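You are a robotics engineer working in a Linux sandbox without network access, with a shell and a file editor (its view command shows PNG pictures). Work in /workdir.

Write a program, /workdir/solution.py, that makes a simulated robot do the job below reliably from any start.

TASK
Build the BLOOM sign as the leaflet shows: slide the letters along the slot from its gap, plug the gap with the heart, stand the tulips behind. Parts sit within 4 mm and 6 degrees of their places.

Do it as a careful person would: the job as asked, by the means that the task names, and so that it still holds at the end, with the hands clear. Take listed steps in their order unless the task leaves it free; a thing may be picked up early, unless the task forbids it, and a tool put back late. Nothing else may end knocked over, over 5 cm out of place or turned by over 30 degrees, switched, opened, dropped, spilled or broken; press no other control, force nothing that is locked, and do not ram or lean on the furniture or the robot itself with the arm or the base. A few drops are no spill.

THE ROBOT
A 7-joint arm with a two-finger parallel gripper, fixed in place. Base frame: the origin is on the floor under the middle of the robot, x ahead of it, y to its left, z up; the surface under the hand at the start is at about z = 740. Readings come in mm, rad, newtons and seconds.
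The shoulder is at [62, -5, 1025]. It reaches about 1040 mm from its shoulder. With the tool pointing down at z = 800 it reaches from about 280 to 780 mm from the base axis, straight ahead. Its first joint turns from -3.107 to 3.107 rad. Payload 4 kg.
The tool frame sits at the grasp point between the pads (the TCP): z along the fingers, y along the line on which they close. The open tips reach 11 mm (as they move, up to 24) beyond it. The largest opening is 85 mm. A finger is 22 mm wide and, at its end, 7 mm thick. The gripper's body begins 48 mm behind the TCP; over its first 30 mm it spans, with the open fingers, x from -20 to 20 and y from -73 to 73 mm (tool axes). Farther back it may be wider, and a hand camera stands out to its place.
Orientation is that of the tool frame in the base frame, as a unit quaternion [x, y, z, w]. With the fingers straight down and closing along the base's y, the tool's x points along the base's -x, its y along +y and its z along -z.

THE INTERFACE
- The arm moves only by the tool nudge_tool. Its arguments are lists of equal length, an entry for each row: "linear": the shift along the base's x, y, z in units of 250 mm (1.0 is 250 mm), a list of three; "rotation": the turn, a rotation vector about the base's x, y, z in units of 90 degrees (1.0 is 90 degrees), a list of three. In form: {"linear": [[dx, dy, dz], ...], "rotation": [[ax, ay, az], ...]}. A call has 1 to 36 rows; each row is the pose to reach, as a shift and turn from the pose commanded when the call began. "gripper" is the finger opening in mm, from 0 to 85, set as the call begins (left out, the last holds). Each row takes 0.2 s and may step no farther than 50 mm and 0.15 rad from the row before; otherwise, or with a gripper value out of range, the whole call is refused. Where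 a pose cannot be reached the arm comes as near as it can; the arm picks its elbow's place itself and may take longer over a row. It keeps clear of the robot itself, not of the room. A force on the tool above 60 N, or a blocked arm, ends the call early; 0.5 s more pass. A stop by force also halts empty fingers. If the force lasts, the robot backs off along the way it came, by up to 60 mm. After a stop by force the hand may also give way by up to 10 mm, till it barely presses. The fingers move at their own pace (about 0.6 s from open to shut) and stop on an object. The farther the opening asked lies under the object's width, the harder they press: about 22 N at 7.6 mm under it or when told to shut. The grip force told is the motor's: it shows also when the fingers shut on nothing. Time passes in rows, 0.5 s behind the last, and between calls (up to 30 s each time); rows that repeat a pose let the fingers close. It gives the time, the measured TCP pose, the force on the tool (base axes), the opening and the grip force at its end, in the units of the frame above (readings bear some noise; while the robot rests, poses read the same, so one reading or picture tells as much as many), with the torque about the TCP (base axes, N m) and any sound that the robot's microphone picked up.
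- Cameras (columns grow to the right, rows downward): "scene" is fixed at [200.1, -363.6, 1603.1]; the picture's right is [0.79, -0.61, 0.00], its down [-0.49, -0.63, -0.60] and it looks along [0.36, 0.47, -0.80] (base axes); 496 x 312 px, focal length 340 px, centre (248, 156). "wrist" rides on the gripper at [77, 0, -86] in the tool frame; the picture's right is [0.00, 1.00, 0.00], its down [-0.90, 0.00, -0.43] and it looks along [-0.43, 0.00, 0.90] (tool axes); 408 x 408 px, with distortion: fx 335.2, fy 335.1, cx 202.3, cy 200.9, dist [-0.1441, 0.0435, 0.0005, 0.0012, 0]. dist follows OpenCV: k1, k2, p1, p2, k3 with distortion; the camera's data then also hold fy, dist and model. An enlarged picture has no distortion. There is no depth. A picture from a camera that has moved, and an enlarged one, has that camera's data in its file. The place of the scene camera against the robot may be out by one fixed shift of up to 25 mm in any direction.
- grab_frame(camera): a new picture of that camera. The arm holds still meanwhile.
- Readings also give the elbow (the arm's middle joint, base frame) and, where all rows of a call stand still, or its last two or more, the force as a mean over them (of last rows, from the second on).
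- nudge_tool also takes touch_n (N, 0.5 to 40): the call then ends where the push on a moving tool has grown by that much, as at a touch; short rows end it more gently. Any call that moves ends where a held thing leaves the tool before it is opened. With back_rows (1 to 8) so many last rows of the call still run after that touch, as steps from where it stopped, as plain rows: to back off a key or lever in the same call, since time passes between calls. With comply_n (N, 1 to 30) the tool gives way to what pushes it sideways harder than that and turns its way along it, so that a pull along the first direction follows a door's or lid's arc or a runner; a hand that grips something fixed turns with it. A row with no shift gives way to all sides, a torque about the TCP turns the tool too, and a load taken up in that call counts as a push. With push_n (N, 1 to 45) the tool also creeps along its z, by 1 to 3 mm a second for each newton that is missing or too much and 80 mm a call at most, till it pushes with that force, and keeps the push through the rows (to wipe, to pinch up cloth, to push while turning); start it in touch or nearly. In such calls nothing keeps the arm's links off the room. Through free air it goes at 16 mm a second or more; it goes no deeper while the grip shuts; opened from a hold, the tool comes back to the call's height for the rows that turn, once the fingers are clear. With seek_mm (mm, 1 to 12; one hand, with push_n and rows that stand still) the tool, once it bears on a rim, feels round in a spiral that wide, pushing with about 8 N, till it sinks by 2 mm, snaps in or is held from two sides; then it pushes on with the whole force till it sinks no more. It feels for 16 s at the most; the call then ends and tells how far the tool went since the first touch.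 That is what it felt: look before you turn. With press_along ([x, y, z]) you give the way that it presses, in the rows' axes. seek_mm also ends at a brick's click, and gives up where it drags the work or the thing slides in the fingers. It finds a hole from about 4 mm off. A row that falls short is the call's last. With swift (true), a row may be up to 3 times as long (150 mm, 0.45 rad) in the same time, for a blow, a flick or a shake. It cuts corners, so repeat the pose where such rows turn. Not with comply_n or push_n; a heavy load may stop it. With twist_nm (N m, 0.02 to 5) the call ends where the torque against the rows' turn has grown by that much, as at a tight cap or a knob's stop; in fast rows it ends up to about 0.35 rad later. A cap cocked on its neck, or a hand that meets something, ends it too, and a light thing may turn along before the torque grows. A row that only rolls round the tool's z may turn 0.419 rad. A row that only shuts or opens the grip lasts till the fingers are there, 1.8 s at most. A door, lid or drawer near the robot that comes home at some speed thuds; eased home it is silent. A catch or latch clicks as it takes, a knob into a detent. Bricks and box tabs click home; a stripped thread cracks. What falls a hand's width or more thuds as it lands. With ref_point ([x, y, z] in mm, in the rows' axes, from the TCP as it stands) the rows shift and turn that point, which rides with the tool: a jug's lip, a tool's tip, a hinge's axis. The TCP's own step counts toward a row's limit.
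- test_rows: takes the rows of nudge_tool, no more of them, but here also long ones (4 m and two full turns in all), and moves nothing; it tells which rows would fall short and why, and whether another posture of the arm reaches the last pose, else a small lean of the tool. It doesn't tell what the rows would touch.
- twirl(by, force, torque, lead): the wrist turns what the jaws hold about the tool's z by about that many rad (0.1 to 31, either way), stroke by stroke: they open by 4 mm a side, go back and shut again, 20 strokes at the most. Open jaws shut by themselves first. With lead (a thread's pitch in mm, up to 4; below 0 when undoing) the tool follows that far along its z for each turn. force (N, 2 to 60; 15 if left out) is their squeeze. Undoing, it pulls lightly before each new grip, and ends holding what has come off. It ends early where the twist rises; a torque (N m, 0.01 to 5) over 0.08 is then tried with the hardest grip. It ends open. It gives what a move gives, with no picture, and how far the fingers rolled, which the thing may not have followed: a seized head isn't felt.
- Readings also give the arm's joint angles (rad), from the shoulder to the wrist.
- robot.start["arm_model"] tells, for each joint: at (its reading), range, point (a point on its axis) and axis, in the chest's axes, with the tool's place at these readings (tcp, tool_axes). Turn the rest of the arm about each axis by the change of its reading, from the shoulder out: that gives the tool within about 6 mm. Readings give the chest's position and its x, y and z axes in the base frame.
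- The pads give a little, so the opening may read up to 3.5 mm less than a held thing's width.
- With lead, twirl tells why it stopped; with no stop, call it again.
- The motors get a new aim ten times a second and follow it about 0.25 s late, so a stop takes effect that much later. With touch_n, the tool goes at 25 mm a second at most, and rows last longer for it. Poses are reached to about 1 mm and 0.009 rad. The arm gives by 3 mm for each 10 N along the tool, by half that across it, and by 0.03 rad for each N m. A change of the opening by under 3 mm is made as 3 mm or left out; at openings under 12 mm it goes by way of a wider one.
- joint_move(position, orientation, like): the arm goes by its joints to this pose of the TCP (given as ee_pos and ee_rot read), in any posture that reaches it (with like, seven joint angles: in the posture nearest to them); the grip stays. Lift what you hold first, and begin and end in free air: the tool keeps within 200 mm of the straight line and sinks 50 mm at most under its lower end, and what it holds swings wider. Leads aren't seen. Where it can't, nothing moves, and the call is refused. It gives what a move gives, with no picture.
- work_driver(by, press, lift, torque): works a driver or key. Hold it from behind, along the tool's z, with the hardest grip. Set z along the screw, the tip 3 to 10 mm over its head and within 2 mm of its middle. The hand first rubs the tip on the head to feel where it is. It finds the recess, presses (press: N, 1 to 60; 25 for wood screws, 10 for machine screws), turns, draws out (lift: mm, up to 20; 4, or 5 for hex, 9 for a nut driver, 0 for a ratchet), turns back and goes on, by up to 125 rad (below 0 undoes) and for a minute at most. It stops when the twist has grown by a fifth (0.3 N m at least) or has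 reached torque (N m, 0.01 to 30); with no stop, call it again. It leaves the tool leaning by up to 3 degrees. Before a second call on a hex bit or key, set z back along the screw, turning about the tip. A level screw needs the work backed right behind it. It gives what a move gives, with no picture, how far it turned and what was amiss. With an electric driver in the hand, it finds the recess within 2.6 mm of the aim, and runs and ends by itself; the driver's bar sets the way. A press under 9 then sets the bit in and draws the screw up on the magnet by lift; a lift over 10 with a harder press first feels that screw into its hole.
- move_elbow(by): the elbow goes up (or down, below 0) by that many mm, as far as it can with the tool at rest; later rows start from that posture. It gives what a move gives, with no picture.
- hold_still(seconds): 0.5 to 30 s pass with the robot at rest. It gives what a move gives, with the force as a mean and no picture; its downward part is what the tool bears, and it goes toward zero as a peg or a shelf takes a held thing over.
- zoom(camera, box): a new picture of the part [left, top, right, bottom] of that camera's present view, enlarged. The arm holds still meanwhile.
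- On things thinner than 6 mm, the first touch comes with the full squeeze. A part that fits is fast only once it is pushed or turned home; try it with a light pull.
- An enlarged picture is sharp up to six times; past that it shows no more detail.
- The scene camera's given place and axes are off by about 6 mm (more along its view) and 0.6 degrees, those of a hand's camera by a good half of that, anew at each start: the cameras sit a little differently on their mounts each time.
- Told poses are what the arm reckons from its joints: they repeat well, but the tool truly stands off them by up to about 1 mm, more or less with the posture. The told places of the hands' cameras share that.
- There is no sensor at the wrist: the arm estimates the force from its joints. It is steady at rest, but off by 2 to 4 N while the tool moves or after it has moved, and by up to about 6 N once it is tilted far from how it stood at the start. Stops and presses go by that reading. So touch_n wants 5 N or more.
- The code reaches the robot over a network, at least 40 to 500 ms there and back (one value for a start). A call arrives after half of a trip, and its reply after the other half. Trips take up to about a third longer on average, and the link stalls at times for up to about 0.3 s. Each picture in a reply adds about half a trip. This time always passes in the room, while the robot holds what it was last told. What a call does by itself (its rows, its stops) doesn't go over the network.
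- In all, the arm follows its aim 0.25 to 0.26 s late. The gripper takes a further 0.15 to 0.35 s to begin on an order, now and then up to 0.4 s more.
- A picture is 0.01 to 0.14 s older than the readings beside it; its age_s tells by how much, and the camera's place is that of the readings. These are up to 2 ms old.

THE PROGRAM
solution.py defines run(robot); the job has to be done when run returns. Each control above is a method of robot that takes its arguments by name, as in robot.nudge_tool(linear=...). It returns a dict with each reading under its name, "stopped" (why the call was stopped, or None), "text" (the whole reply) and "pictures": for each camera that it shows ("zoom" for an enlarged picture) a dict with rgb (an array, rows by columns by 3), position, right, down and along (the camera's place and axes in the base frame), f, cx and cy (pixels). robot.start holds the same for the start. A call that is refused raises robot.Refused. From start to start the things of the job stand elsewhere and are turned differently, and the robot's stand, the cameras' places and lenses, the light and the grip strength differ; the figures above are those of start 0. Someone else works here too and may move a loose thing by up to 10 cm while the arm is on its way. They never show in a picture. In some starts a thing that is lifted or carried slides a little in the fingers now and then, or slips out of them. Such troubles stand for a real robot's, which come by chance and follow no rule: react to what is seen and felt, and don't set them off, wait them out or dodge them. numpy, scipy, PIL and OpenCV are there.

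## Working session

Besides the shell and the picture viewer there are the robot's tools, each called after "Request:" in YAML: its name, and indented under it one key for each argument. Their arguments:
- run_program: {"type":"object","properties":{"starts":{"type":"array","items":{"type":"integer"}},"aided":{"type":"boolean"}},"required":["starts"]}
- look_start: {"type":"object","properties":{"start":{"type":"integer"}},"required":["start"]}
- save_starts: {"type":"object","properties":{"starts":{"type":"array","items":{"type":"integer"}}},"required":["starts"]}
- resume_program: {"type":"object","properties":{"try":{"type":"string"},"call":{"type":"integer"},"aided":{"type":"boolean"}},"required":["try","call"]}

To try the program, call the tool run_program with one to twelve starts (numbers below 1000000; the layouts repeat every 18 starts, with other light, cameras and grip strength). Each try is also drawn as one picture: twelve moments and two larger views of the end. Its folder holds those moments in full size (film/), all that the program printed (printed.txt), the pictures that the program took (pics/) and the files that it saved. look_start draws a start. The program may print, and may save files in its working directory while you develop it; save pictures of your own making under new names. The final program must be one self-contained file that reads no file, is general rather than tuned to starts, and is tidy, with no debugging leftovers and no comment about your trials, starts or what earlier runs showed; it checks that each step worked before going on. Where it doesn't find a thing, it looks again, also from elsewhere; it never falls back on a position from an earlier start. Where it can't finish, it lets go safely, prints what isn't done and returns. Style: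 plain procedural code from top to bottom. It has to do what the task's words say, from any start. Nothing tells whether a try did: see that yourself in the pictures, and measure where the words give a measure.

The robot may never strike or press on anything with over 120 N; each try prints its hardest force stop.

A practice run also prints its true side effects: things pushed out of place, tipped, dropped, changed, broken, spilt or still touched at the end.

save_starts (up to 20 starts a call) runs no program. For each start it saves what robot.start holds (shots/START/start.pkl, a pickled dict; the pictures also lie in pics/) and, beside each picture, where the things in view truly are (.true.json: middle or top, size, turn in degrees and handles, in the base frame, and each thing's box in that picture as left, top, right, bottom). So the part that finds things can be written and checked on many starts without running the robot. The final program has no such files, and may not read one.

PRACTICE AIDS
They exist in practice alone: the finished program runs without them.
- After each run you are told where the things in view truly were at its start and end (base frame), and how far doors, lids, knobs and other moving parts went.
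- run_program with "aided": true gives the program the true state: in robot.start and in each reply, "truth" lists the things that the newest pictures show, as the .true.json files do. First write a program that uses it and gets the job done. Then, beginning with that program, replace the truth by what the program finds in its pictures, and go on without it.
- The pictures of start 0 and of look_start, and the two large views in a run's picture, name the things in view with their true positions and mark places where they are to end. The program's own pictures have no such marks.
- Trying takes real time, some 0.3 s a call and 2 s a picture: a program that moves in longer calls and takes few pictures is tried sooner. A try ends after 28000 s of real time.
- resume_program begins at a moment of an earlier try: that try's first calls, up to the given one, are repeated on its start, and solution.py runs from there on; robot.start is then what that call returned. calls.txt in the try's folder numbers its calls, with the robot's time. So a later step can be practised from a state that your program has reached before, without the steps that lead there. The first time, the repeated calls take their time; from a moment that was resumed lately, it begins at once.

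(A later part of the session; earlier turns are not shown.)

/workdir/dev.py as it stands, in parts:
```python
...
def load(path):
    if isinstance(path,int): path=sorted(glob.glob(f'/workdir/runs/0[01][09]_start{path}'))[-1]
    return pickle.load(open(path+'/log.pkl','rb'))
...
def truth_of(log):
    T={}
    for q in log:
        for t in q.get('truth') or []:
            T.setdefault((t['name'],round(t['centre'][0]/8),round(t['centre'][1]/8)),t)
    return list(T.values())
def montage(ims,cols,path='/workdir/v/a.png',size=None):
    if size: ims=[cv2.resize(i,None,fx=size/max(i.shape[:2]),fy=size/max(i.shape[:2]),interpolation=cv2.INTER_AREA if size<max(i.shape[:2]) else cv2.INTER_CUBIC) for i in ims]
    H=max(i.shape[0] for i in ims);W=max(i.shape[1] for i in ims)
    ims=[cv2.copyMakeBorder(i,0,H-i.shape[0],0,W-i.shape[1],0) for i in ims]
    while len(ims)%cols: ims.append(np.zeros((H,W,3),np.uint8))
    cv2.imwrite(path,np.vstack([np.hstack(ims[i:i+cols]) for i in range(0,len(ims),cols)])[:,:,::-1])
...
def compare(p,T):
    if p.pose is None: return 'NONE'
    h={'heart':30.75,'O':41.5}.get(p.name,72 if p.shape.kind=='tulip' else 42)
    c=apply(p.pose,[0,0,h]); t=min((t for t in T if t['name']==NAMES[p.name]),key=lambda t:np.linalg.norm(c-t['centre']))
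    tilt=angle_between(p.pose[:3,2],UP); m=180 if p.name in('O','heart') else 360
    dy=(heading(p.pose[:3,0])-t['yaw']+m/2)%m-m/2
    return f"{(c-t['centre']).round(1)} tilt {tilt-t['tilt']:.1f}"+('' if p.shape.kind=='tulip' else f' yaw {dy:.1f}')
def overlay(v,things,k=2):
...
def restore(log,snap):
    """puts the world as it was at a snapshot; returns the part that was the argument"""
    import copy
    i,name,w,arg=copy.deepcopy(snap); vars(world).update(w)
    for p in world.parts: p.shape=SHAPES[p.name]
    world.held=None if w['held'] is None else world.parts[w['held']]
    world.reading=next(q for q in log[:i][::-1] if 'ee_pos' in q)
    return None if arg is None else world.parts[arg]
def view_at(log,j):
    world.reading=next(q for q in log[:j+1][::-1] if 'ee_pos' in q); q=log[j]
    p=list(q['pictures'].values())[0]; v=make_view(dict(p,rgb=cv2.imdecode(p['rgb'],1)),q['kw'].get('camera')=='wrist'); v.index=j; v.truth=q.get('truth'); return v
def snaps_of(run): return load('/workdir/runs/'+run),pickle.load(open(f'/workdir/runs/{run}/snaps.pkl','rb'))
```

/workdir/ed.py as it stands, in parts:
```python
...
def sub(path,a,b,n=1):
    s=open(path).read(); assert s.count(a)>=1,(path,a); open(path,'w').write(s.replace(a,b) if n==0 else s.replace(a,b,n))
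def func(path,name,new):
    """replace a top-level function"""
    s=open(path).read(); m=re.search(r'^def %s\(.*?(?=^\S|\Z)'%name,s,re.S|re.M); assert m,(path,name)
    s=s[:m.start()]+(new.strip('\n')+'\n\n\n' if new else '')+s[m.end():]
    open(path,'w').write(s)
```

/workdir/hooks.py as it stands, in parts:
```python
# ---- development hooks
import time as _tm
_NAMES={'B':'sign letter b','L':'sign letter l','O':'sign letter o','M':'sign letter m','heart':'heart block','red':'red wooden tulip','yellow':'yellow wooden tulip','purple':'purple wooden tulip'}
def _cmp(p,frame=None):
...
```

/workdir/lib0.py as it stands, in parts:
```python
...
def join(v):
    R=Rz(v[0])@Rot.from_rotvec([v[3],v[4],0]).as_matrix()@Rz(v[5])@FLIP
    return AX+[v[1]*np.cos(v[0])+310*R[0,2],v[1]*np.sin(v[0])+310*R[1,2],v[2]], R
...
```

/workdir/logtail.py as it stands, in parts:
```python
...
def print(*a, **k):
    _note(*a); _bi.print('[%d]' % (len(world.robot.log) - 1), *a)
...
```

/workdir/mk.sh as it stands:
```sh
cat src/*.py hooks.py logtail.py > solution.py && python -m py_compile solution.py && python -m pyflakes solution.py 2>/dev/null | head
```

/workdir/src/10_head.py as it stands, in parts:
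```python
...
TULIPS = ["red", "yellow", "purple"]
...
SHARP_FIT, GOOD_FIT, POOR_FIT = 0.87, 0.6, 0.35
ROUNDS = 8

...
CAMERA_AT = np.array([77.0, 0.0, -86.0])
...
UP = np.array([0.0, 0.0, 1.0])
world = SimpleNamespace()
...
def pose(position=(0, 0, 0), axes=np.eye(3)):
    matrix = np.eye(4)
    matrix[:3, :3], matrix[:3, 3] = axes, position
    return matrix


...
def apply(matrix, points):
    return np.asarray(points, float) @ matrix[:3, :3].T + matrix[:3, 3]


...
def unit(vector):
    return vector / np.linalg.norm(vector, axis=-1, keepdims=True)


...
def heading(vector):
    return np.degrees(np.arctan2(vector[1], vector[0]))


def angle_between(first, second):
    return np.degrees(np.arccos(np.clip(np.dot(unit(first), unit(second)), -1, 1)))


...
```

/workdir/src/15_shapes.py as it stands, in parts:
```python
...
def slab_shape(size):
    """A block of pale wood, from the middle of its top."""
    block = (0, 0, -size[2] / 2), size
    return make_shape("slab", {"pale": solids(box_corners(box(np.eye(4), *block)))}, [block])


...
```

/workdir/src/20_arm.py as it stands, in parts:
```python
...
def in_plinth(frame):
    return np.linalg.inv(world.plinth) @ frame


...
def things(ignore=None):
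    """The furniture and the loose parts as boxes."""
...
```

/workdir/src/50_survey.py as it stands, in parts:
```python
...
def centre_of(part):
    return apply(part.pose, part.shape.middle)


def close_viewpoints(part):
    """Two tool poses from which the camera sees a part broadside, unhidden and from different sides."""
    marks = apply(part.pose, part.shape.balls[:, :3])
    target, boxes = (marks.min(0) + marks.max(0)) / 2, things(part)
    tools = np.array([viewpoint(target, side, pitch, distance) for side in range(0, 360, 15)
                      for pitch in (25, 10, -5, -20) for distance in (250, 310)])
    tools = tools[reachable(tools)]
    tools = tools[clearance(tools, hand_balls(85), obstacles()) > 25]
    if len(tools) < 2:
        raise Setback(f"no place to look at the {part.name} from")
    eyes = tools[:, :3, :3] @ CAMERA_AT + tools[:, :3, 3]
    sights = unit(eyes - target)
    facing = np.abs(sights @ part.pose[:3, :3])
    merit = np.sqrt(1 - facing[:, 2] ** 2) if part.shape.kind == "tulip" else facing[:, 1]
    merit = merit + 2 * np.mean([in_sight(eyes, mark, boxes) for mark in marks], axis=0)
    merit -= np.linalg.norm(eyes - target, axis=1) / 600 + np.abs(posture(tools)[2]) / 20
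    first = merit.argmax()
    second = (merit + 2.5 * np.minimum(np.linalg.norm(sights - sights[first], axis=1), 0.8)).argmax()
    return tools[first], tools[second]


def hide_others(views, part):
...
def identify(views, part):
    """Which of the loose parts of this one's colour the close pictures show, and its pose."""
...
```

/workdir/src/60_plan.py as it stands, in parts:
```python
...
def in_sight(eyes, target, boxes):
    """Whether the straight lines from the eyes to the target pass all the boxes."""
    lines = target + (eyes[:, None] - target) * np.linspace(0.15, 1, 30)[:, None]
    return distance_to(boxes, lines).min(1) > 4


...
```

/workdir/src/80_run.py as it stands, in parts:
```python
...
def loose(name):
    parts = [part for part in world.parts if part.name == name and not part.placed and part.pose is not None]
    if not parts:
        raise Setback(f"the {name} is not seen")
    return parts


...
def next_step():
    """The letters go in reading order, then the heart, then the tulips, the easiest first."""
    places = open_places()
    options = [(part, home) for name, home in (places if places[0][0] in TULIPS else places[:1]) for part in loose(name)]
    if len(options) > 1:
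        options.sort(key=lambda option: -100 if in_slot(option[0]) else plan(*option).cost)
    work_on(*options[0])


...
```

```bash
cd /workdir && cat ed.py && python - <<'E'
from ed import *
sub('src/50_survey.py','''    first = merit.argmax()
    second = (merit + 2.5 * np.minimum(np.linalg.norm(sights - sights[first], axis=1), 0.8)).argmax()
    return tools[first], tools[second]''','''    first = merit.argmax()
    apart = np.linalg.norm(sights - sights[first], axis=1)
    if part.shape.kind == "tulip":
        apart = 1.8 * np.abs(np.cross(sights, sights[first]) @ part.pose[:3, 2])
    return tools[first], tools[(merit + 2.5 * np.minimum(apart, 0.8)).argmax()]''')
E
cat > t39.py <<'E'
exec(open("dev.py").read())
for r in sys.argv[1:]:
    log,S=snaps_of(r); out=[]
    for sn in S:
        if sn[1]!='inspect': continue
        part=restore(log,sn)
        if part.shape.kind!='tulip': continue
        a,b=close_viewpoints(part); c=centre_of(part)
        marks = apply(part.pose, part.shape.balls[:, :3]); target=(marks.min(0)+marks.max(0))/2
        E=np.array([apply(t,CAMERA_AT) for t in (a,b)]); s=unit(E-target)
        vis=np.mean([in_sight(E, m, things(part)) for m in marks],0)
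        out.append(f"{part.name} z{part.pose[2,2]:.1f} sep {abs(np.cross(s[0],s[1])@part.pose[:3,2]):.2f} vis {vis.round(1)}")
    print(r,'; '.join(out))
E
python t39.py $(ls runs | grep '^021_')
```

```text
import re
def sub(path,a,b,n=1):
    s=open(path).read(); assert s.count(a)>=1,(path,a); open(path,'w').write(s.replace(a,b) if n==0 else s.replace(a,b,n))
def func(path,name,new):
    """replace a top-level function"""
    s=open(path).read(); m=re.search(r'^def %s\(.*?(?=^\S|\Z)'%name,s,re.S|re.M); assert m,(path,name)
    s=s[:m.start()]+(new.strip('\n')+'\n\n\n' if new else '')+s[m.end():]
    open(path,'w').write(s)
021_start1 red z1.0 sep 0.46 vis [1. 1.]; yellow z-0.0 sep 0.71 vis [1. 1.]; yellow z0.1 sep 0.50 vis [1. 1.]; purple z0.1 sep 0.70 vis [1. 1.]; purple z0.1 sep 0.50 vis [1. 1.]
021_start11 red z1.0 sep 0.49 vis [1. 1.]; purple z1.0 sep 0.46 vis [1. 1.]; yellow z0.1 sep 0.71 vis [1. 1.]; yellow z0.1 sep 0.50 vis [1. 1.]
021_start13 yellow z1.0 sep 0.45 vis [1. 1.]; purple z1.0 sep 0.47 vis [1. 1.]; red z0.1 sep 0.50 vis [1. 1.]; red z0.1 sep 0.50 vis [1. 1.]
021_start14 purple z1.0 sep 0.44 vis [1. 1.]; yellow z1.0 sep 0.49 vis [1. 1.]; red z0.1 sep 0.67 vis [1. 1.]; red z0.1 sep 0.50 vis [1. 1.]; red z0.1 sep 0.50 vis [1. 1.]
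021_start17 yellow z1.0 sep 0.45 vis [1. 1.]; red z1.0 sep 0.49 vis [1. 1.]; purple z1.0 sep 0.46 vis [1. 1.]
021_start20 yellow z1.0 sep 0.44 vis [1. 1.]; purple z1.0 sep 0.44 vis [1. 1.]; red z0.1 sep 0.50 vis [1. 1.]; red z0.1 sep 0.50 vis [1. 1.]
021_start3 purple z1.0 sep 0.45 vis [1. 1.]; red z1.0 sep 0.45 vis [1. 1.]; yellow z0.1 sep 0.57 vis [1. 1.]; yellow z0.1 sep 0.50 vis [1. 1.]; yellow z-0.2 sep 0.49 vis [1. 1.]; yellow z0.1 sep 0.50 vis [1. 1.]
021_start30 yellow z1.0 sep 0.44 vis [1. 1.]; purple z1.0 sep 0.44 vis [1. 1.]; red z0.1 sep 0.71 vis [1. 1.]; red z0.1 sep 0.48 vis [1. 1.]
021_start8 yellow z1.0 sep 0.45 vis [1. 1.]; purple z1.0 sep 0.45 vis [1. 1.]; red z0.1 sep 0.71 vis [1. 1.]; red z0.1 sep 0.50 vis [1. 1.]
021_start9 purple z1.0 sep 0.45 vis [1. 1.]; red z-0.0 sep 0.70 vis [1. 1.]; yellow z0.1 sep 0.73 vis [1. 1.]; yellow z0.1 sep 0.50 vis [1. 1.]; red z0.1 sep 0.71 vis [1. 1.]; red z0.1 sep 0.50 vis [1. 1.]
```

```bash
cd /workdir && sed -i 's/^ROUNDS = 8/ROUNDS = 12/' src/10_head.py && cat src/*.py > /tmp/all.py && awk 'length>120{print FILENAME": "FNR": "length}' src/*.py; python - <<'E'
import re,ast
s=open('/tmp/all.py').read(); t=ast.parse(s)
names=[]
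for n in t.body:
    if isinstance(n,(ast.FunctionDef,ast.ClassDef)): names.append(n.name)
    elif isinstance(n,ast.Assign):
        for x in ast.walk(n.targets[0]):
            if isinstance(x,ast.Name): names.append(x.id)
    elif isinstance(n,(ast.Import,ast.ImportFrom)): names+= [a.asname or a.name for a in n.names]
print([n for n in names if len(re.findall(r'\b'+n+r'\b',s))<2])
E
python -m pyflakes /tmp/all.py; ls runs | tail -30; ls shots | head -50; ls shots/20 shots/20/pics
```

```text
src/80_run.py: 31: 121
['angle_between', 'run']
013_start7
014_start0
014_start1
014_start15
014_start16
014_start3
014_start5
014_start6
014_start9
015_start0
015_start1
015_start16
015_start3
015_start5
015_start9
016_start16
017_start16
018_start16
019_start16
020_start16
021_start1
021_start11
021_start13
021_start14
021_start17
021_start20
021_start3
021_start30
021_start8
021_start9
0
1
10
11
12
13
14
15
16
17
18
19
2
20
21
22
23
24
25
26
27
28
29
3
30
31
32
33
34
35
4
5
6
7
8
9
shots/20:
pics
start.pkl

shots/20/pics:
000_scene.json
000_scene.png
000_scene.true.json
000_wrist.json
000_wrist.png
000_wrist.true.json
python3.13: No module named pyflakes
```

```bash
cd /workdir && python - <<'E'
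from ed import *
func('src/10_head.py','angle_between','')
sub('src/80_run.py','''    options = [(part, home) for name, home in (places if places[0][0] in TULIPS else places[:1]) for part in loose(name)]
''','''    due = places if places[0][0] in TULIPS else places[:1]
    options = [(part, home) for name, home in due for part in loose(name)]
''')
h='''def angle_between(first, second):
    return np.degrees(np.arccos(np.clip(np.dot(unit(first), unit(second)), -1, 1)))
'''
s=open('hooks.py').read(); open('hooks.py','w').write(s.replace('import time as _tm\n','import time as _tm\n'+h,1))
s=open('dev.py').read(); open('dev.py','w').write(s+'\n'+h)
E
sh mk.sh; python - <<'E'
exec(open('/workdir/dev.py').read())
ims=[]
for s in range(18,36):
    T=json.load(open(f'/workdir/shots/{s}/pics/000_scene.true.json'))
    T=T if isinstance(T,list) else T.get('things',T)
    if s==18: print([ (t['name']) for t in T]); 
    im=cv2.imread(f'/workdir/shots/{s}/pics/000_scene.png')[:,:,::-1]
    ims.append(im)
montage(ims,4,size=420)
E
```

```text
['sign letter b', 'sign letter l', 'sign letter o', 'sign letter o', 'sign letter m', 'heart block', 'red wooden tulip', 'yellow wooden tulip', 'purple wooden tulip', 'slotted sign plinth', 'drying block']
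```

View /workdir/v/a.png

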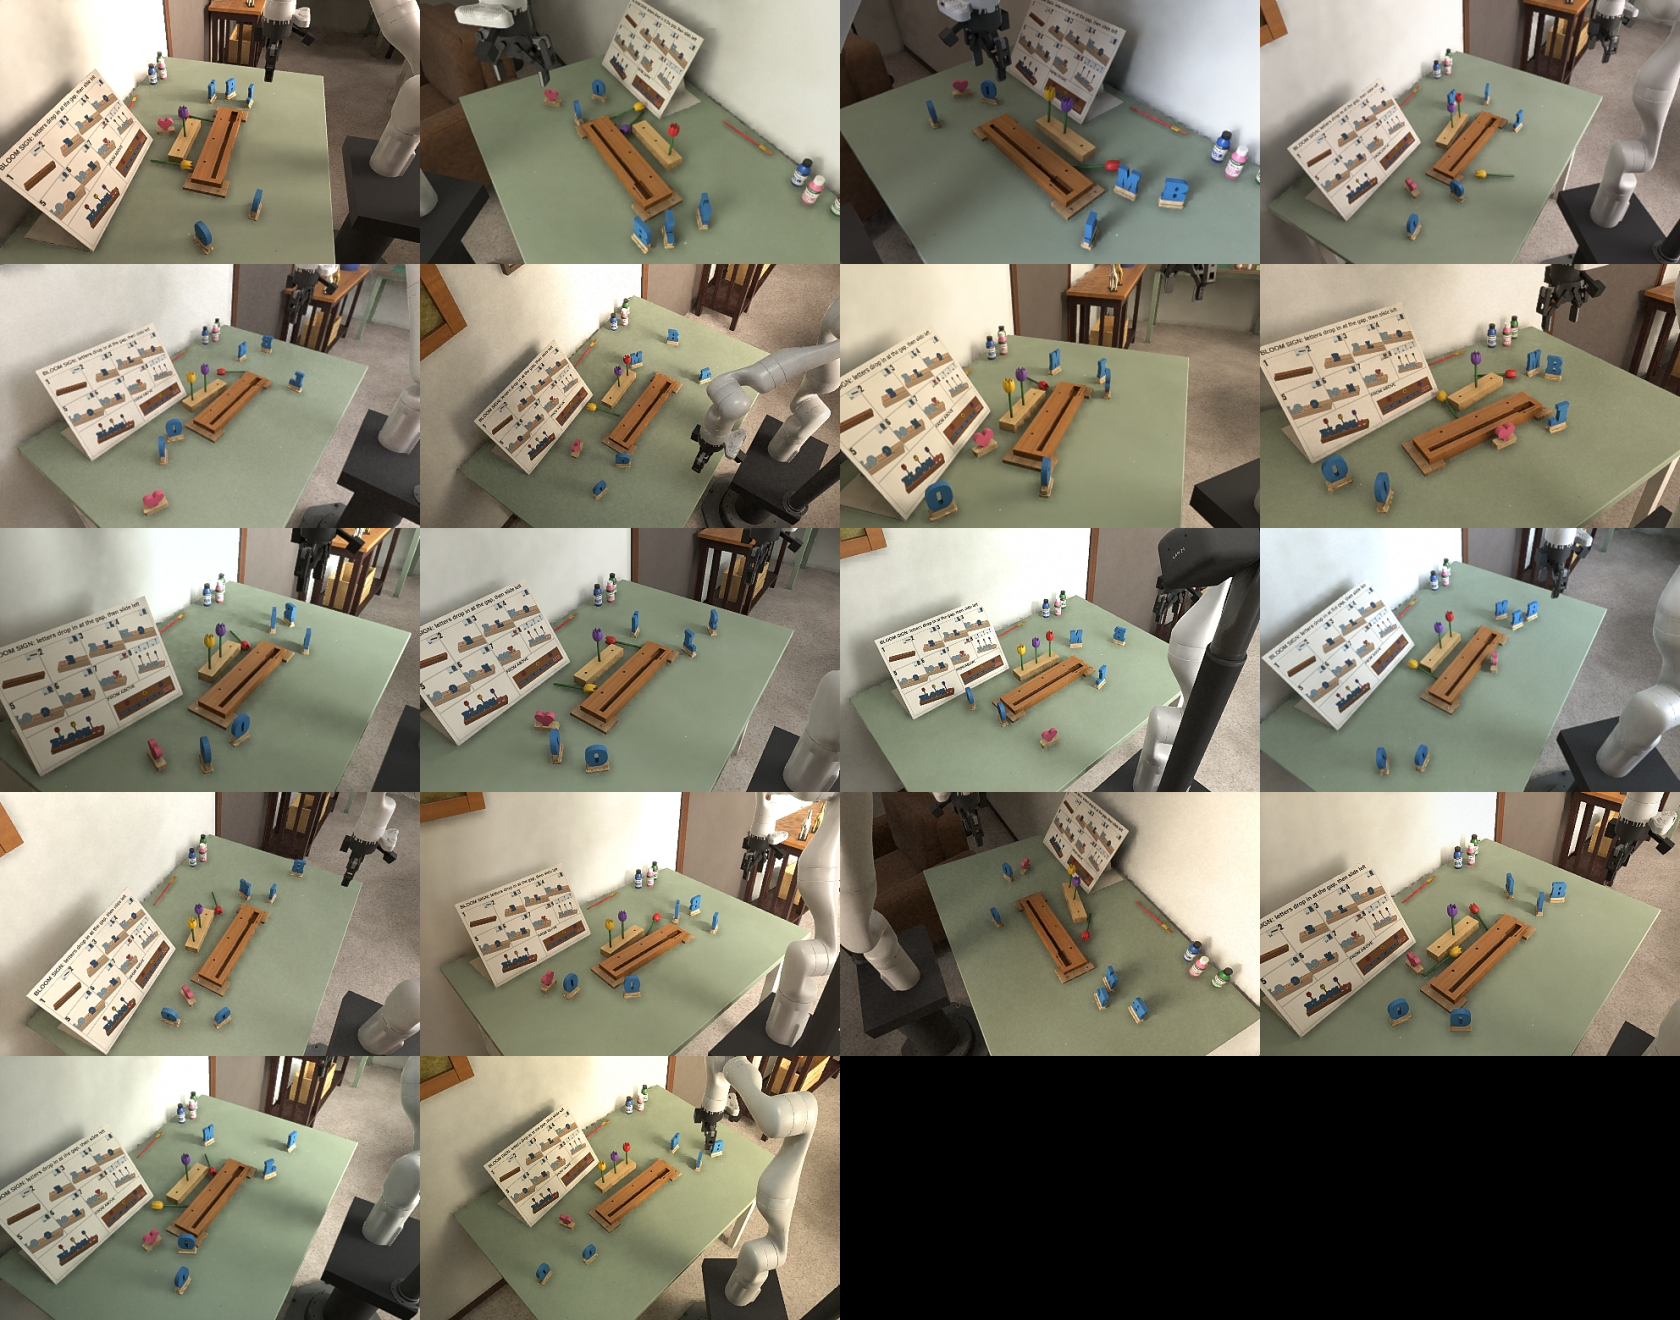

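Request:
run_program:
  starts: [18,19,22,23,24,25,27,28,33,34]
  aided: true

```text
start 18: the program ran to its end; ended at 1177 s after 610 calls; force stops 0; side effects: none; picture: runs/022_start18/film.png
truly, at the start (base frame, mm): sign letter b middle [618.0, -272.0, 782.0], turned -118.0 degrees; sign letter l middle [533.0, -235.0, 782.0], turned 83.0 degrees; sign letter o middle [549.0, 403.0, 781.0], turned 142.0 degrees; sign letter o middle [436.0, 275.0, 781.0], turned -98.0 degrees; sign letter m middle [688.0, -226.0, 782.0], turned -96.0 degrees; heart block middle [795.0, 19.0, 771.0], turned 23.0 degrees; red wooden tulip middle [708.0, -82.0, 751.0], turned 91.0 degrees; yellow wooden tulip middle [720.0, 168.0, 751.0], turned -90.0 degrees; purple wooden tulip middle [711.0, 52.0, 818.0], turned -90.0 degrees; slotted sign plinth middle [590.0, 40.0, 755.0], turned -90.0 degrees; drying block middle [709.0, 53.0, 755.0], turned -90.0 degrees
truly, at the end (base frame, mm): sign letter b middle [573.0, 185.0, 794.0], turned -90.0 degrees; sign letter l middle [573.0, 129.0, 794.0], turned -90.0 degrees; red wooden tulip middle [614.0, 152.0, 820.0], turned -172.0 degrees; yellow wooden tulip middle [720.0, 168.0, 751.0], turned -90.0 degrees; purple wooden tulip middle [616.0, -70.0, 820.0], turned 44.0 degrees
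[64] Setback: no room to grip the yellow
[340] Setback: no room to grip the yellow
[364] survey_pictures SHORT [524.1, 420.5, 1035.1]
[364] Setback: the arm did not get where it was sent
[393] Setback: no room to grip the yellow
[422] Setback: no room to grip the yellow
[446] survey_pictures SHORT [521.2, 422.5, 1035.9]
[446] Setback: the arm did not get where it was sent
[475] Setback: no room to grip the yellow
[504] Setback: no room to grip the yellow
[528] survey_pictures SHORT [524.2, 420.5, 1035.5]
[528] Setback: the arm did not get where it was sent
[557] Setback: no room to grip the yellow
[586] Setback: no room to grip the yellow
[610] survey_pictures SHORT [525.0, 419.1, 1035.9]
[610] Setback: the arm did not get where it was sent
[610] Not done: yellow
[610] rims 3 parks 2 tilts [1, 84, 2] real 2276

start 19: the program ran to its end; ended at 778 s after 334 calls; force stops 0; side effects: none; picture: runs/022_start19/film.png
truly, at the start (base frame, mm): sign letter b middle [90.0, -606.0, 782.0], turned -128.0 degrees; sign letter l middle [119.0, -667.0, 782.0], turned -161.0 degrees; sign letter o middle [623.0, -332.0, 781.0], turned -106.0 degrees; sign letter o middle [486.0, -301.0, 781.0], turned 34.0 degrees; sign letter m middle [190.0, -744.0, 782.0], turned -164.0 degrees; heart block middle [554.0, -177.0, 771.0], turned 90.0 degrees; red wooden tulip middle [375.0, -631.0, 818.0], turned -135.0 degrees; yellow wooden tulip middle [557.0, -454.0, 756.0], turned 48.0 degrees; purple wooden tulip middle [514.0, -487.0, 751.0], turned -105.0 degrees; slotted sign plinth middle [340.0, -495.0, 755.0], turned -135.0 degrees
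truly, at the end (base frame, mm): sign letter b middle [429.0, -379.0, 794.0], turned -135.0 degrees; sign letter l middle [389.0, -418.0, 794.0], turned -135.0 degrees; sign letter o middle [310.0, -497.0, 793.0], turned 45.0 degrees; sign letter o middle [350.0, -458.0, 793.0], turned -135.0 degrees; sign letter m middle [271.0, -537.0, 794.0], turned -135.0 degrees; heart block middle [229.0, -580.0, 783.0], turned -135.0 degrees; red wooden tulip middle [438.0, -430.0, 820.0], turned 18.0 degrees; yellow wooden tulip middle [357.0, -514.0, 820.0], turned -44.0 degrees; purple wooden tulip middle [277.0, -591.0, 820.0], turned -17.0 degrees; slotted sign plinth middle [340.0, -494.0, 755.0], turned -135.0 degrees; drying block middle [424.0, -580.0, 755.0], turned -135.0 degrees
[334] The sign is built.
[334] rims 1 parks 2 tilts [2, 3, 1] real 1432

start 22: the program ran to its end; ended at 635 s after 285 calls; force stops 0; side effects: none; picture: runs/022_start22/film.png
truly, at the start (base frame, mm): sign letter b middle [678.0, -301.0, 782.0], turned 10.0 degrees; sign letter l middle [435.0, -84.0, 782.0], turned -8.0 degrees; sign letter o middle [619.0, 490.0, 781.0], turned 133.0 degrees; sign letter o middle [644.0, 410.0, 781.0], turned -123.0 degrees; sign letter m middle [735.0, -163.0, 782.0], turned -92.0 degrees; heart block middle [521.0, 621.0, 771.0], turned 65.0 degrees; red wooden tulip middle [702.0, -31.0, 751.0], turned 137.0 degrees; yellow wooden tulip middle [705.0, 245.0, 818.0], turned -97.0 degrees; purple wooden tulip middle [697.0, 175.0, 818.0], turned -97.0 degrees; slotted sign plinth middle [590.0, 140.0, 755.0], turned -90.0 degrees; drying block middle [695.0, 176.0, 755.0], turned -97.0 degrees
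truly, at the end (base frame, mm): sign letter b middle [572.0, 285.0, 794.0], turned -90.0 degrees; sign letter l middle [573.0, 229.0, 794.0], turned -90.0 degrees; sign letter o middle [572.0, 118.0, 793.0], turned -90.0 degrees; sign letter o middle [572.0, 173.0, 793.0], turned -90.0 degrees; sign letter m middle [572.0, 62.0, 794.0], turned -90.0 degrees; heart block middle [572.0, 2.0, 783.0], turned -90.0 degrees; red wooden tulip middle [614.0, 253.0, 820.0], turned -174.0 degrees; yellow wooden tulip middle [614.0, 141.0, 820.0], turned 37.0 degrees; purple wooden tulip middle [612.0, 31.0, 820.0], turned 63.0 degrees; slotted sign plinth middle [590.0, 141.0, 755.0], turned -90.0 degrees; drying block middle [695.0, 176.0, 755.0], turned -97.0 degrees
[285] The sign is built.
[285] rims 2 parks 1 tilts [0, 0, 3] real 1236

start 23: the program ran to its end; ended at 684 s after 290 calls; force stops 0; side effects: none; picture: runs/022_start23/film.png
truly, at the start (base frame, mm): sign letter b middle [686.0, -264.0, 782.0], turned -159.0 degrees; sign letter l middle [457.0, -143.0, 782.0], turned -123.0 degrees; sign letter o middle [536.0, 515.0, 781.0], turned 78.0 degrees; sign letter o middle [531.0, 381.0, 781.0], turned -148.0 degrees; sign letter m middle [754.0, -52.0, 782.0], turned -125.0 degrees; heart block middle [708.0, 432.0, 771.0], turned -78.0 degrees; red wooden tulip middle [744.0, 33.0, 818.0], turned -87.0 degrees; yellow wooden tulip middle [731.0, 232.0, 751.0], turned 106.0 degrees; purple wooden tulip middle [741.0, 103.0, 818.0], turned -87.0 degrees
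truly, at the end (base frame, mm): sign letter b middle [571.0, 285.0, 794.0], turned -90.0 degrees; sign letter l middle [572.0, 229.0, 794.0], turned -90.0 degrees; sign letter o middle [571.0, 118.0, 793.0], turned 90.0 degrees; sign letter o middle [572.0, 173.0, 793.0], turned 90.0 degrees; sign letter m middle [571.0, 62.0, 794.0], turned -90.0 degrees; heart block middle [571.0, 0.0, 783.0], turned 90.0 degrees; red wooden tulip middle [612.0, 255.0, 820.0], turned 66.0 degrees; yellow wooden tulip middle [614.0, 140.0, 820.0], turned -169.0 degrees; purple wooden tulip middle [614.0, 32.0, 820.0], turned 40.0 degrees; slotted sign plinth middle [590.0, 141.0, 755.0], turned -90.0 degrees; drying block middle [739.0, 104.0, 755.0], turned -87.0 degrees
[290] The sign is built.
[290] rims 0 parks 1 tilts [2, 0, 3] real 1322

start 24: the program ran to its end; ended at 686 s after 285 calls; force stops 0; side effects: none; picture: runs/022_start24/film.png
truly, at the start (base frame, mm): sign letter b middle [121.0, -558.0, 782.0], turned 58.0 degrees; sign letter l middle [82.0, -647.0, 782.0], turned -154.0 degrees; sign letter o middle [695.0, -296.0, 781.0], turned -174.0 degrees; sign letter o middle [471.0, -266.0, 781.0], turned -124.0 degrees; sign letter m middle [203.0, -779.0, 782.0], turned 30.0 degrees; heart block middle [560.0, -454.0, 771.0], turned -162.0 degrees; red wooden tulip middle [306.0, -730.0, 751.0], turned -167.0 degrees; yellow wooden tulip middle [458.0, -531.0, 818.0], turned -139.0 degrees; purple wooden tulip middle [405.0, -577.0, 818.0], turned -139.0 degrees
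truly, at the end (base frame, mm): sign letter b middle [428.0, -380.0, 794.0], turned -135.0 degrees; sign letter l middle [389.0, -420.0, 794.0], turned -135.0 degrees; sign letter o middle [310.0, -499.0, 793.0], turned -135.0 degrees; sign letter o middle [349.0, -459.0, 793.0], turned 45.0 degrees; sign letter m middle [271.0, -539.0, 794.0], turned -135.0 degrees; heart block middle [228.0, -582.0, 783.0], turned 46.0 degrees; red wooden tulip middle [438.0, -433.0, 820.0], turned 144.0 degrees; yellow wooden tulip middle [359.0, -511.0, 820.0], turned 13.0 degrees; purple wooden tulip middle [276.0, -593.0, 820.0], turned -176.0 degrees; slotted sign plinth middle [340.0, -495.0, 755.0], turned -135.0 degrees; drying block middle [405.0, -575.0, 755.0], turned -139.0 degrees
[285] The sign is built.
[285] rims 4 parks 1 tilts [3, 2, 3] real 1393

start 25: the program ran to its end; ended at 710 s after 322 calls; force stops 0; side effects: none; picture: runs/022_start25/film.png
truly, at the start (base frame, mm): sign letter b middle [665.0, -313.0, 782.0], turned -147.0 degrees; sign letter l middle [473.0, -132.0, 782.0], turned 81.0 degrees; sign letter o middle [620.0, 423.0, 781.0], turned -90.0 degrees; sign letter o middle [510.0, 357.0, 781.0], turned -40.0 degrees; sign letter m middle [730.0, -280.0, 782.0], turned 93.0 degrees; heart block middle [508.0, 24.0, 771.0], turned 87.0 degrees; red wooden tulip middle [783.0, -159.0, 751.0], turned -39.0 degrees; yellow wooden tulip middle [719.0, 64.0, 751.0], turned 83.0 degrees; purple wooden tulip middle [738.0, -47.0, 818.0], turned -79.0 degrees; slotted sign plinth middle [590.0, 40.0, 755.0], turned -90.0 degrees; drying block middle [736.0, -46.0, 755.0], turned -79.0 degrees
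truly, at the end (base frame, mm): sign letter b middle [572.0, 185.0, 794.0], turned -90.0 degrees; sign letter l middle [572.0, 129.0, 794.0], turned -90.0 degrees; sign letter o middle [572.0, 18.0, 793.0], turned -90.0 degrees; sign letter o middle [572.0, 73.0, 793.0], turned 90.0 degrees; sign letter m middle [572.0, -38.0, 794.0], turned -90.0 degrees; heart block middle [571.0, -99.0, 783.0], turned -90.0 degrees; red wooden tulip middle [615.0, 152.0, 820.0], turned 179.0 degrees; yellow wooden tulip middle [614.0, 41.0, 820.0], turned -170.0 degrees; purple wooden tulip middle [612.0, -71.0, 820.0], turned 63.0 degrees; slotted sign plinth middle [590.0, 41.0, 755.0], turned -90.0 degrees; drying block middle [735.0, -47.0, 755.0], turned -79.0 degrees
[322] The sign is built.
[322] rims 1 parks 1 tilts [0, 0, 2] real 1405

start 27: the program ran to its end; ended at 652 s after 290 calls; force stops 0; side effects: none; picture: runs/022_start27/film.png
truly, at the start (base frame, mm): sign letter b middle [490.0, -467.0, 782.0], turned 129.0 degrees; sign letter l middle [504.0, -300.0, 782.0], turned 155.0 degrees; sign letter o middle [483.0, 243.0, 781.0], turned -137.0 degrees; sign letter o middle [590.0, 268.0, 781.0], turned 127.0 degrees; sign letter m middle [726.0, -296.0, 782.0], turned -71.0 degrees; heart block middle [672.0, 221.0, 771.0], turned -153.0 degrees; red wooden tulip middle [710.0, -200.0, 756.0], turned 103.0 degrees; yellow wooden tulip middle [711.0, 64.0, 751.0], turned -69.0 degrees; purple wooden tulip middle [712.0, -61.0, 818.0], turned -90.0 degrees
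truly, at the end (base frame, mm): sign letter b middle [573.0, 85.0, 794.0], turned -90.0 degrees; sign letter l middle [572.0, 29.0, 794.0], turned -90.0 degrees; sign letter o middle [572.0, -27.0, 793.0], turned 90.0 degrees; sign letter o middle [572.0, -82.0, 793.0], turned -90.0 degrees; sign letter m middle [572.0, -138.0, 794.0], turned -90.0 degrees; heart block middle [572.0, -198.0, 783.0], turned 90.0 degrees; red wooden tulip middle [614.0, 53.0, 820.0], turned -176.0 degrees; yellow wooden tulip middle [614.0, -59.0, 820.0], turned -138.0 degrees; purple wooden tulip middle [614.0, -171.0, 820.0], turned 45.0 degrees; slotted sign plinth middle [590.0, -59.0, 755.0], turned -90.0 degrees; drying block middle [710.0, -60.0, 755.0], turned -90.0 degrees
[290] The sign is built.
[290] rims 0 parks 2 tilts [0, 0, 0] real 1372

start 28: the program ran to its end; ended at 572 s after 274 calls; force stops 0; side effects: none; picture: runs/022_start28/film.png
truly, at the start (base frame, mm): sign letter b middle [592.0, -489.0, 782.0], turned 17.0 degrees; sign letter l middle [461.0, -224.0, 782.0], turned 103.0 degrees; sign letter o middle [696.0, 213.0, 781.0], turned -15.0 degrees; sign letter o middle [558.0, 171.0, 781.0], turned 163.0 degrees; sign letter m middle [702.0, -328.0, 782.0], turned -124.0 degrees; heart block middle [379.0, 110.0, 771.0], turned 78.0 degrees; red wooden tulip middle [698.0, -172.0, 818.0], turned -92.0 degrees; yellow wooden tulip middle [703.0, -32.0, 818.0], turned -92.0 degrees; purple wooden tulip middle [701.0, -102.0, 818.0], turned -92.0 degrees
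truly, at the end (base frame, mm): sign letter b middle [572.0, 85.0, 794.0], turned -90.0 degrees; sign letter l middle [572.0, 29.0, 794.0], turned -90.0 degrees; sign letter o middle [573.0, -27.0, 793.0], turned 90.0 degrees; sign letter o middle [572.0, -82.0, 793.0], turned -90.0 degrees; sign letter m middle [571.0, -138.0, 794.0], turned -90.0 degrees; heart block middle [572.0, -199.0, 783.0], turned -90.0 degrees; red wooden tulip middle [614.0, 53.0, 820.0], turned 66.0 degrees; yellow wooden tulip middle [613.0, -58.0, 820.0], turned 46.0 degrees; purple wooden tulip middle [612.0, -170.0, 820.0], turned 63.0 degrees; slotted sign plinth middle [590.0, -59.0, 755.0], turned -90.0 degrees; drying block middle [699.0, -100.0, 755.0], turned -92.0 degrees
[274] The sign is built.
[274] rims 0 parks 0 tilts [0, 2, 2] real 1138

start 33: the program ran to its end; ended at 687 s after 313 calls; force stops 0; side effects: none; picture: runs/022_start33/film.png
truly, at the start (base frame, mm): sign letter b middle [550.0, -457.0, 782.0], turned -137.0 degrees; sign letter l middle [570.0, -363.0, 782.0], turned -55.0 degrees; sign letter o middle [630.0, 246.0, 781.0], turned -110.0 degrees; sign letter o middle [489.0, 165.0, 781.0], turned 39.0 degrees; sign letter m middle [707.0, -373.0, 782.0], turned 140.0 degrees; heart block middle [725.0, 102.0, 771.0], turned 174.0 degrees; red wooden tulip middle [700.0, -191.0, 751.0], turned 63.0 degrees; yellow wooden tulip middle [672.0, 35.0, 751.0], turned -17.0 degrees; purple wooden tulip middle [712.0, -61.0, 818.0], turned -90.0 degrees
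truly, at the end (base frame, mm): sign letter b middle [572.0, 83.0, 794.0], turned -90.0 degrees; sign letter l middle [572.0, 27.0, 794.0], turned -90.0 degrees; sign letter o middle [571.0, -84.0, 793.0], turned 90.0 degrees; sign letter o middle [571.0, -28.0, 793.0], turned -90.0 degrees; sign letter m middle [571.0, -140.0, 794.0], turned -90.0 degrees; heart block middle [571.0, -202.0, 783.0], turned 90.0 degrees; red wooden tulip middle [613.0, 49.0, 820.0], turned -166.0 degrees; yellow wooden tulip middle [615.0, -60.0, 820.0], turned 131.0 degrees; purple wooden tulip middle [614.0, -171.0, 820.0], turned 60.0 degrees; slotted sign plinth middle [590.0, -61.0, 755.0], turned -90.0 degrees; drying block middle [710.0, -60.0, 755.0], turned -90.0 degrees
[313] The sign is built.
[313] rims 3 parks 2 tilts [2, 2, 2] real 1428

start 34: the program ran to its end; ended at 724 s after 293 calls; force stops 0; side effects: none; picture: runs/022_start34/film.png
truly, at the start (base frame, mm): sign letter b middle [466.0, -266.0, 782.0], turned -100.0 degrees; sign letter l middle [473.0, -65.0, 782.0], turned -120.0 degrees; sign letter o middle [495.0, 480.0, 781.0], turned 92.0 degrees; sign letter o middle [550.0, 377.0, 781.0], turned 29.0 degrees; sign letter m middle [782.0, -121.0, 782.0], turned -104.0 degrees; heart block middle [657.0, 415.0, 771.0], turned 75.0 degrees; red wooden tulip middle [703.0, 3.0, 751.0], turned -135.0 degrees; yellow wooden tulip middle [697.0, 258.0, 751.0], turned 124.0 degrees; purple wooden tulip middle [712.0, 139.0, 818.0], turned -90.0 degrees
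truly, at the end (base frame, mm): sign letter b middle [572.0, 285.0, 794.0], turned -90.0 degrees; sign letter l middle [571.0, 229.0, 794.0], turned -90.0 degrees; sign letter o middle [572.0, 173.0, 793.0], turned -90.0 degrees; sign letter o middle [571.0, 118.0, 793.0], turned -90.0 degrees; sign letter m middle [571.0, 62.0, 794.0], turned -90.0 degrees; heart block middle [571.0, 1.0, 783.0], turned 90.0 degrees; red wooden tulip middle [613.0, 253.0, 820.0], turned -166.0 degrees; yellow wooden tulip middle [613.0, 141.0, 820.0], turned -167.0 degrees; purple wooden tulip middle [615.0, 28.0, 820.0], turned 36.0 degrees; slotted sign plinth middle [589.0, 141.0, 755.0], turned -90.0 degrees; drying block middle [710.0, 140.0, 755.0], turned -90.0 degrees
[293] The sign is built.
[293] rims 1 parks 2 tilts [0, 0, 2] real 1396
```

```bash
cd /workdir && head -20 runs/022_start18/notes.txt; cat > t40.py <<'E'
exec(open("dev.py").read())
log,S=snaps_of('022_start18')
print([(s[0],s[1]) for s in S if s[1] in('take_stock','inspect')][:14])
ims=[]
for sn in S:
    if sn[1]=='inspect' and sn[0]<70:
        part=restore(log,sn)
        print(part.name, in_plinth(part.pose)[:3,3], part.pose[:3,2], compare(part,log[sn[0]-1].get('truth') or truth_of(log)))
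        for f,h in world.furniture: print('  ',in_plinth(f)[:3,3],heading(in_plinth(f)[:3,0]),h)
        idx=[j for j in range(sn[0],min(sn[0]+9,len(log))) if log[j]['call']=='zoom' and log[j]['tag']=='inspect'][:2]
        V=[view_at(log,j) for j in idx]
        w,f=identify(V,part); part.pose=f; print(compare(part,V[0].truth))
        ims+=[overlay(v,[(part.shape,f)],1) for v in V]
sn=[s for s in S if s[1]=='take_stock'][1]; restore(log,sn)
V=[view_at(log,j) for j in range(sn[0]) if log[j]['call']=='grab_frame' and log[j]['tag']=='survey_pictures'][:11]
F=[(slab_shape(2*h),f@pose(h*UP)) for f,h in world.furniture]
ims+=[overlay(V[i],F+[(p.shape,p.pose) for p in world.parts],1) for i in (1,2,3,7,8,9)]
montage(ims,4,size=408)
for j in range(355,366): print(j,log[j]['call'],log[j]['ee_pos'],log[j]['joint angles'], log[j]['text'][:200] if j==364 else '')
E
python t40.py
```

```text
[60] survey_pictures search
[60] take_stock B L O O M heart red yellow purple
Setback: no room to grip the yellow
[89] take_stock B L O O M heart red yellow purple
[99] take_hold B w 13.9 s 50 tilt 0
[128] take_hold L w 13.6 s 50 tilt 12
[135] lower_into short 16.2 F [-1.1, 1.8, -0.7]
[136] feel_into short -0.4
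[140] slide_home end [0.1, -2.3, -0.4]
[153] take_hold O w 13.9 s 50 tilt 0
[156] sight_load O moved [-44.1, 2.0, 14.0] turned 48 err[13.4, -9.5, 6.2] tilt 48.1/53 dyaw 21.8
[167] lower_into short 22.2 F [1.5, 0.7, 3.7]
[168] feel_into short 4.2
[172] slide_home end [-3.7, 1.3, 4.2]
[185] take_hold O w 13.6 s 50 tilt 0
[212] take_hold M w 13.6 s 50 tilt 0
[226] lower_into short -1.5 F [0.0, 0.6, 1.8]
[243] take_hold heart w 13.9 s 42 tilt 13
[246] sight_load heart moved [-2.3, 0.9, 10.8] turned 0 err[-0.9, -0.2, -2.4] tilt 0.0/4 dyaw -0.1
[263] take_hold purple w 31.3 s 124 tilt 22
[(35, 'take_stock'), (61, 'inspect'), (90, 'take_stock'), (90, 'inspect'), (118, 'inspect'), (144, 'inspect'), (176, 'inspect'), (203, 'inspect'), (234, 'inspect'), (254, 'inspect'), (277, 'inspect'), (294, 'inspect'), (311, 'inspect'), (337, 'inspect')]
yellow [-128.09  199.75  -26.96] [-0.99 -0.01  0.11] [-1.7  0.  -0. ] tilt -0.3
   [  0.   0. -15.] -9.175231103368012e-19 [186.  45.  15.]
   [-176.5    0.   -24. ] -9.175231103368012e-19 [30.  65.5  6. ]
   [176.5   0.  -24. ] -9.175231103368012e-19 [30.  65.5  6. ]
   [-12.68 120.17 -15.  ] -0.510955372992353 [100.  25.  15.]
   [-243.44  292.67  104.82] 3.0 [215.   2. 150.]
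[-1.6 -0.1 -0.3] tilt 0.1Traceback (most recent call last):
  File "/workdir/t40.py", line 19, in <module>
    for j in range(355,366): print(j,log[j]['call'],log[j]['ee_pos'],log[j]['joint angles'], log[j]['text'][:200] if j==364 else '')
                                                    ~~~~~~^^^^^^^^^^
KeyError: 'ee_pos'
```

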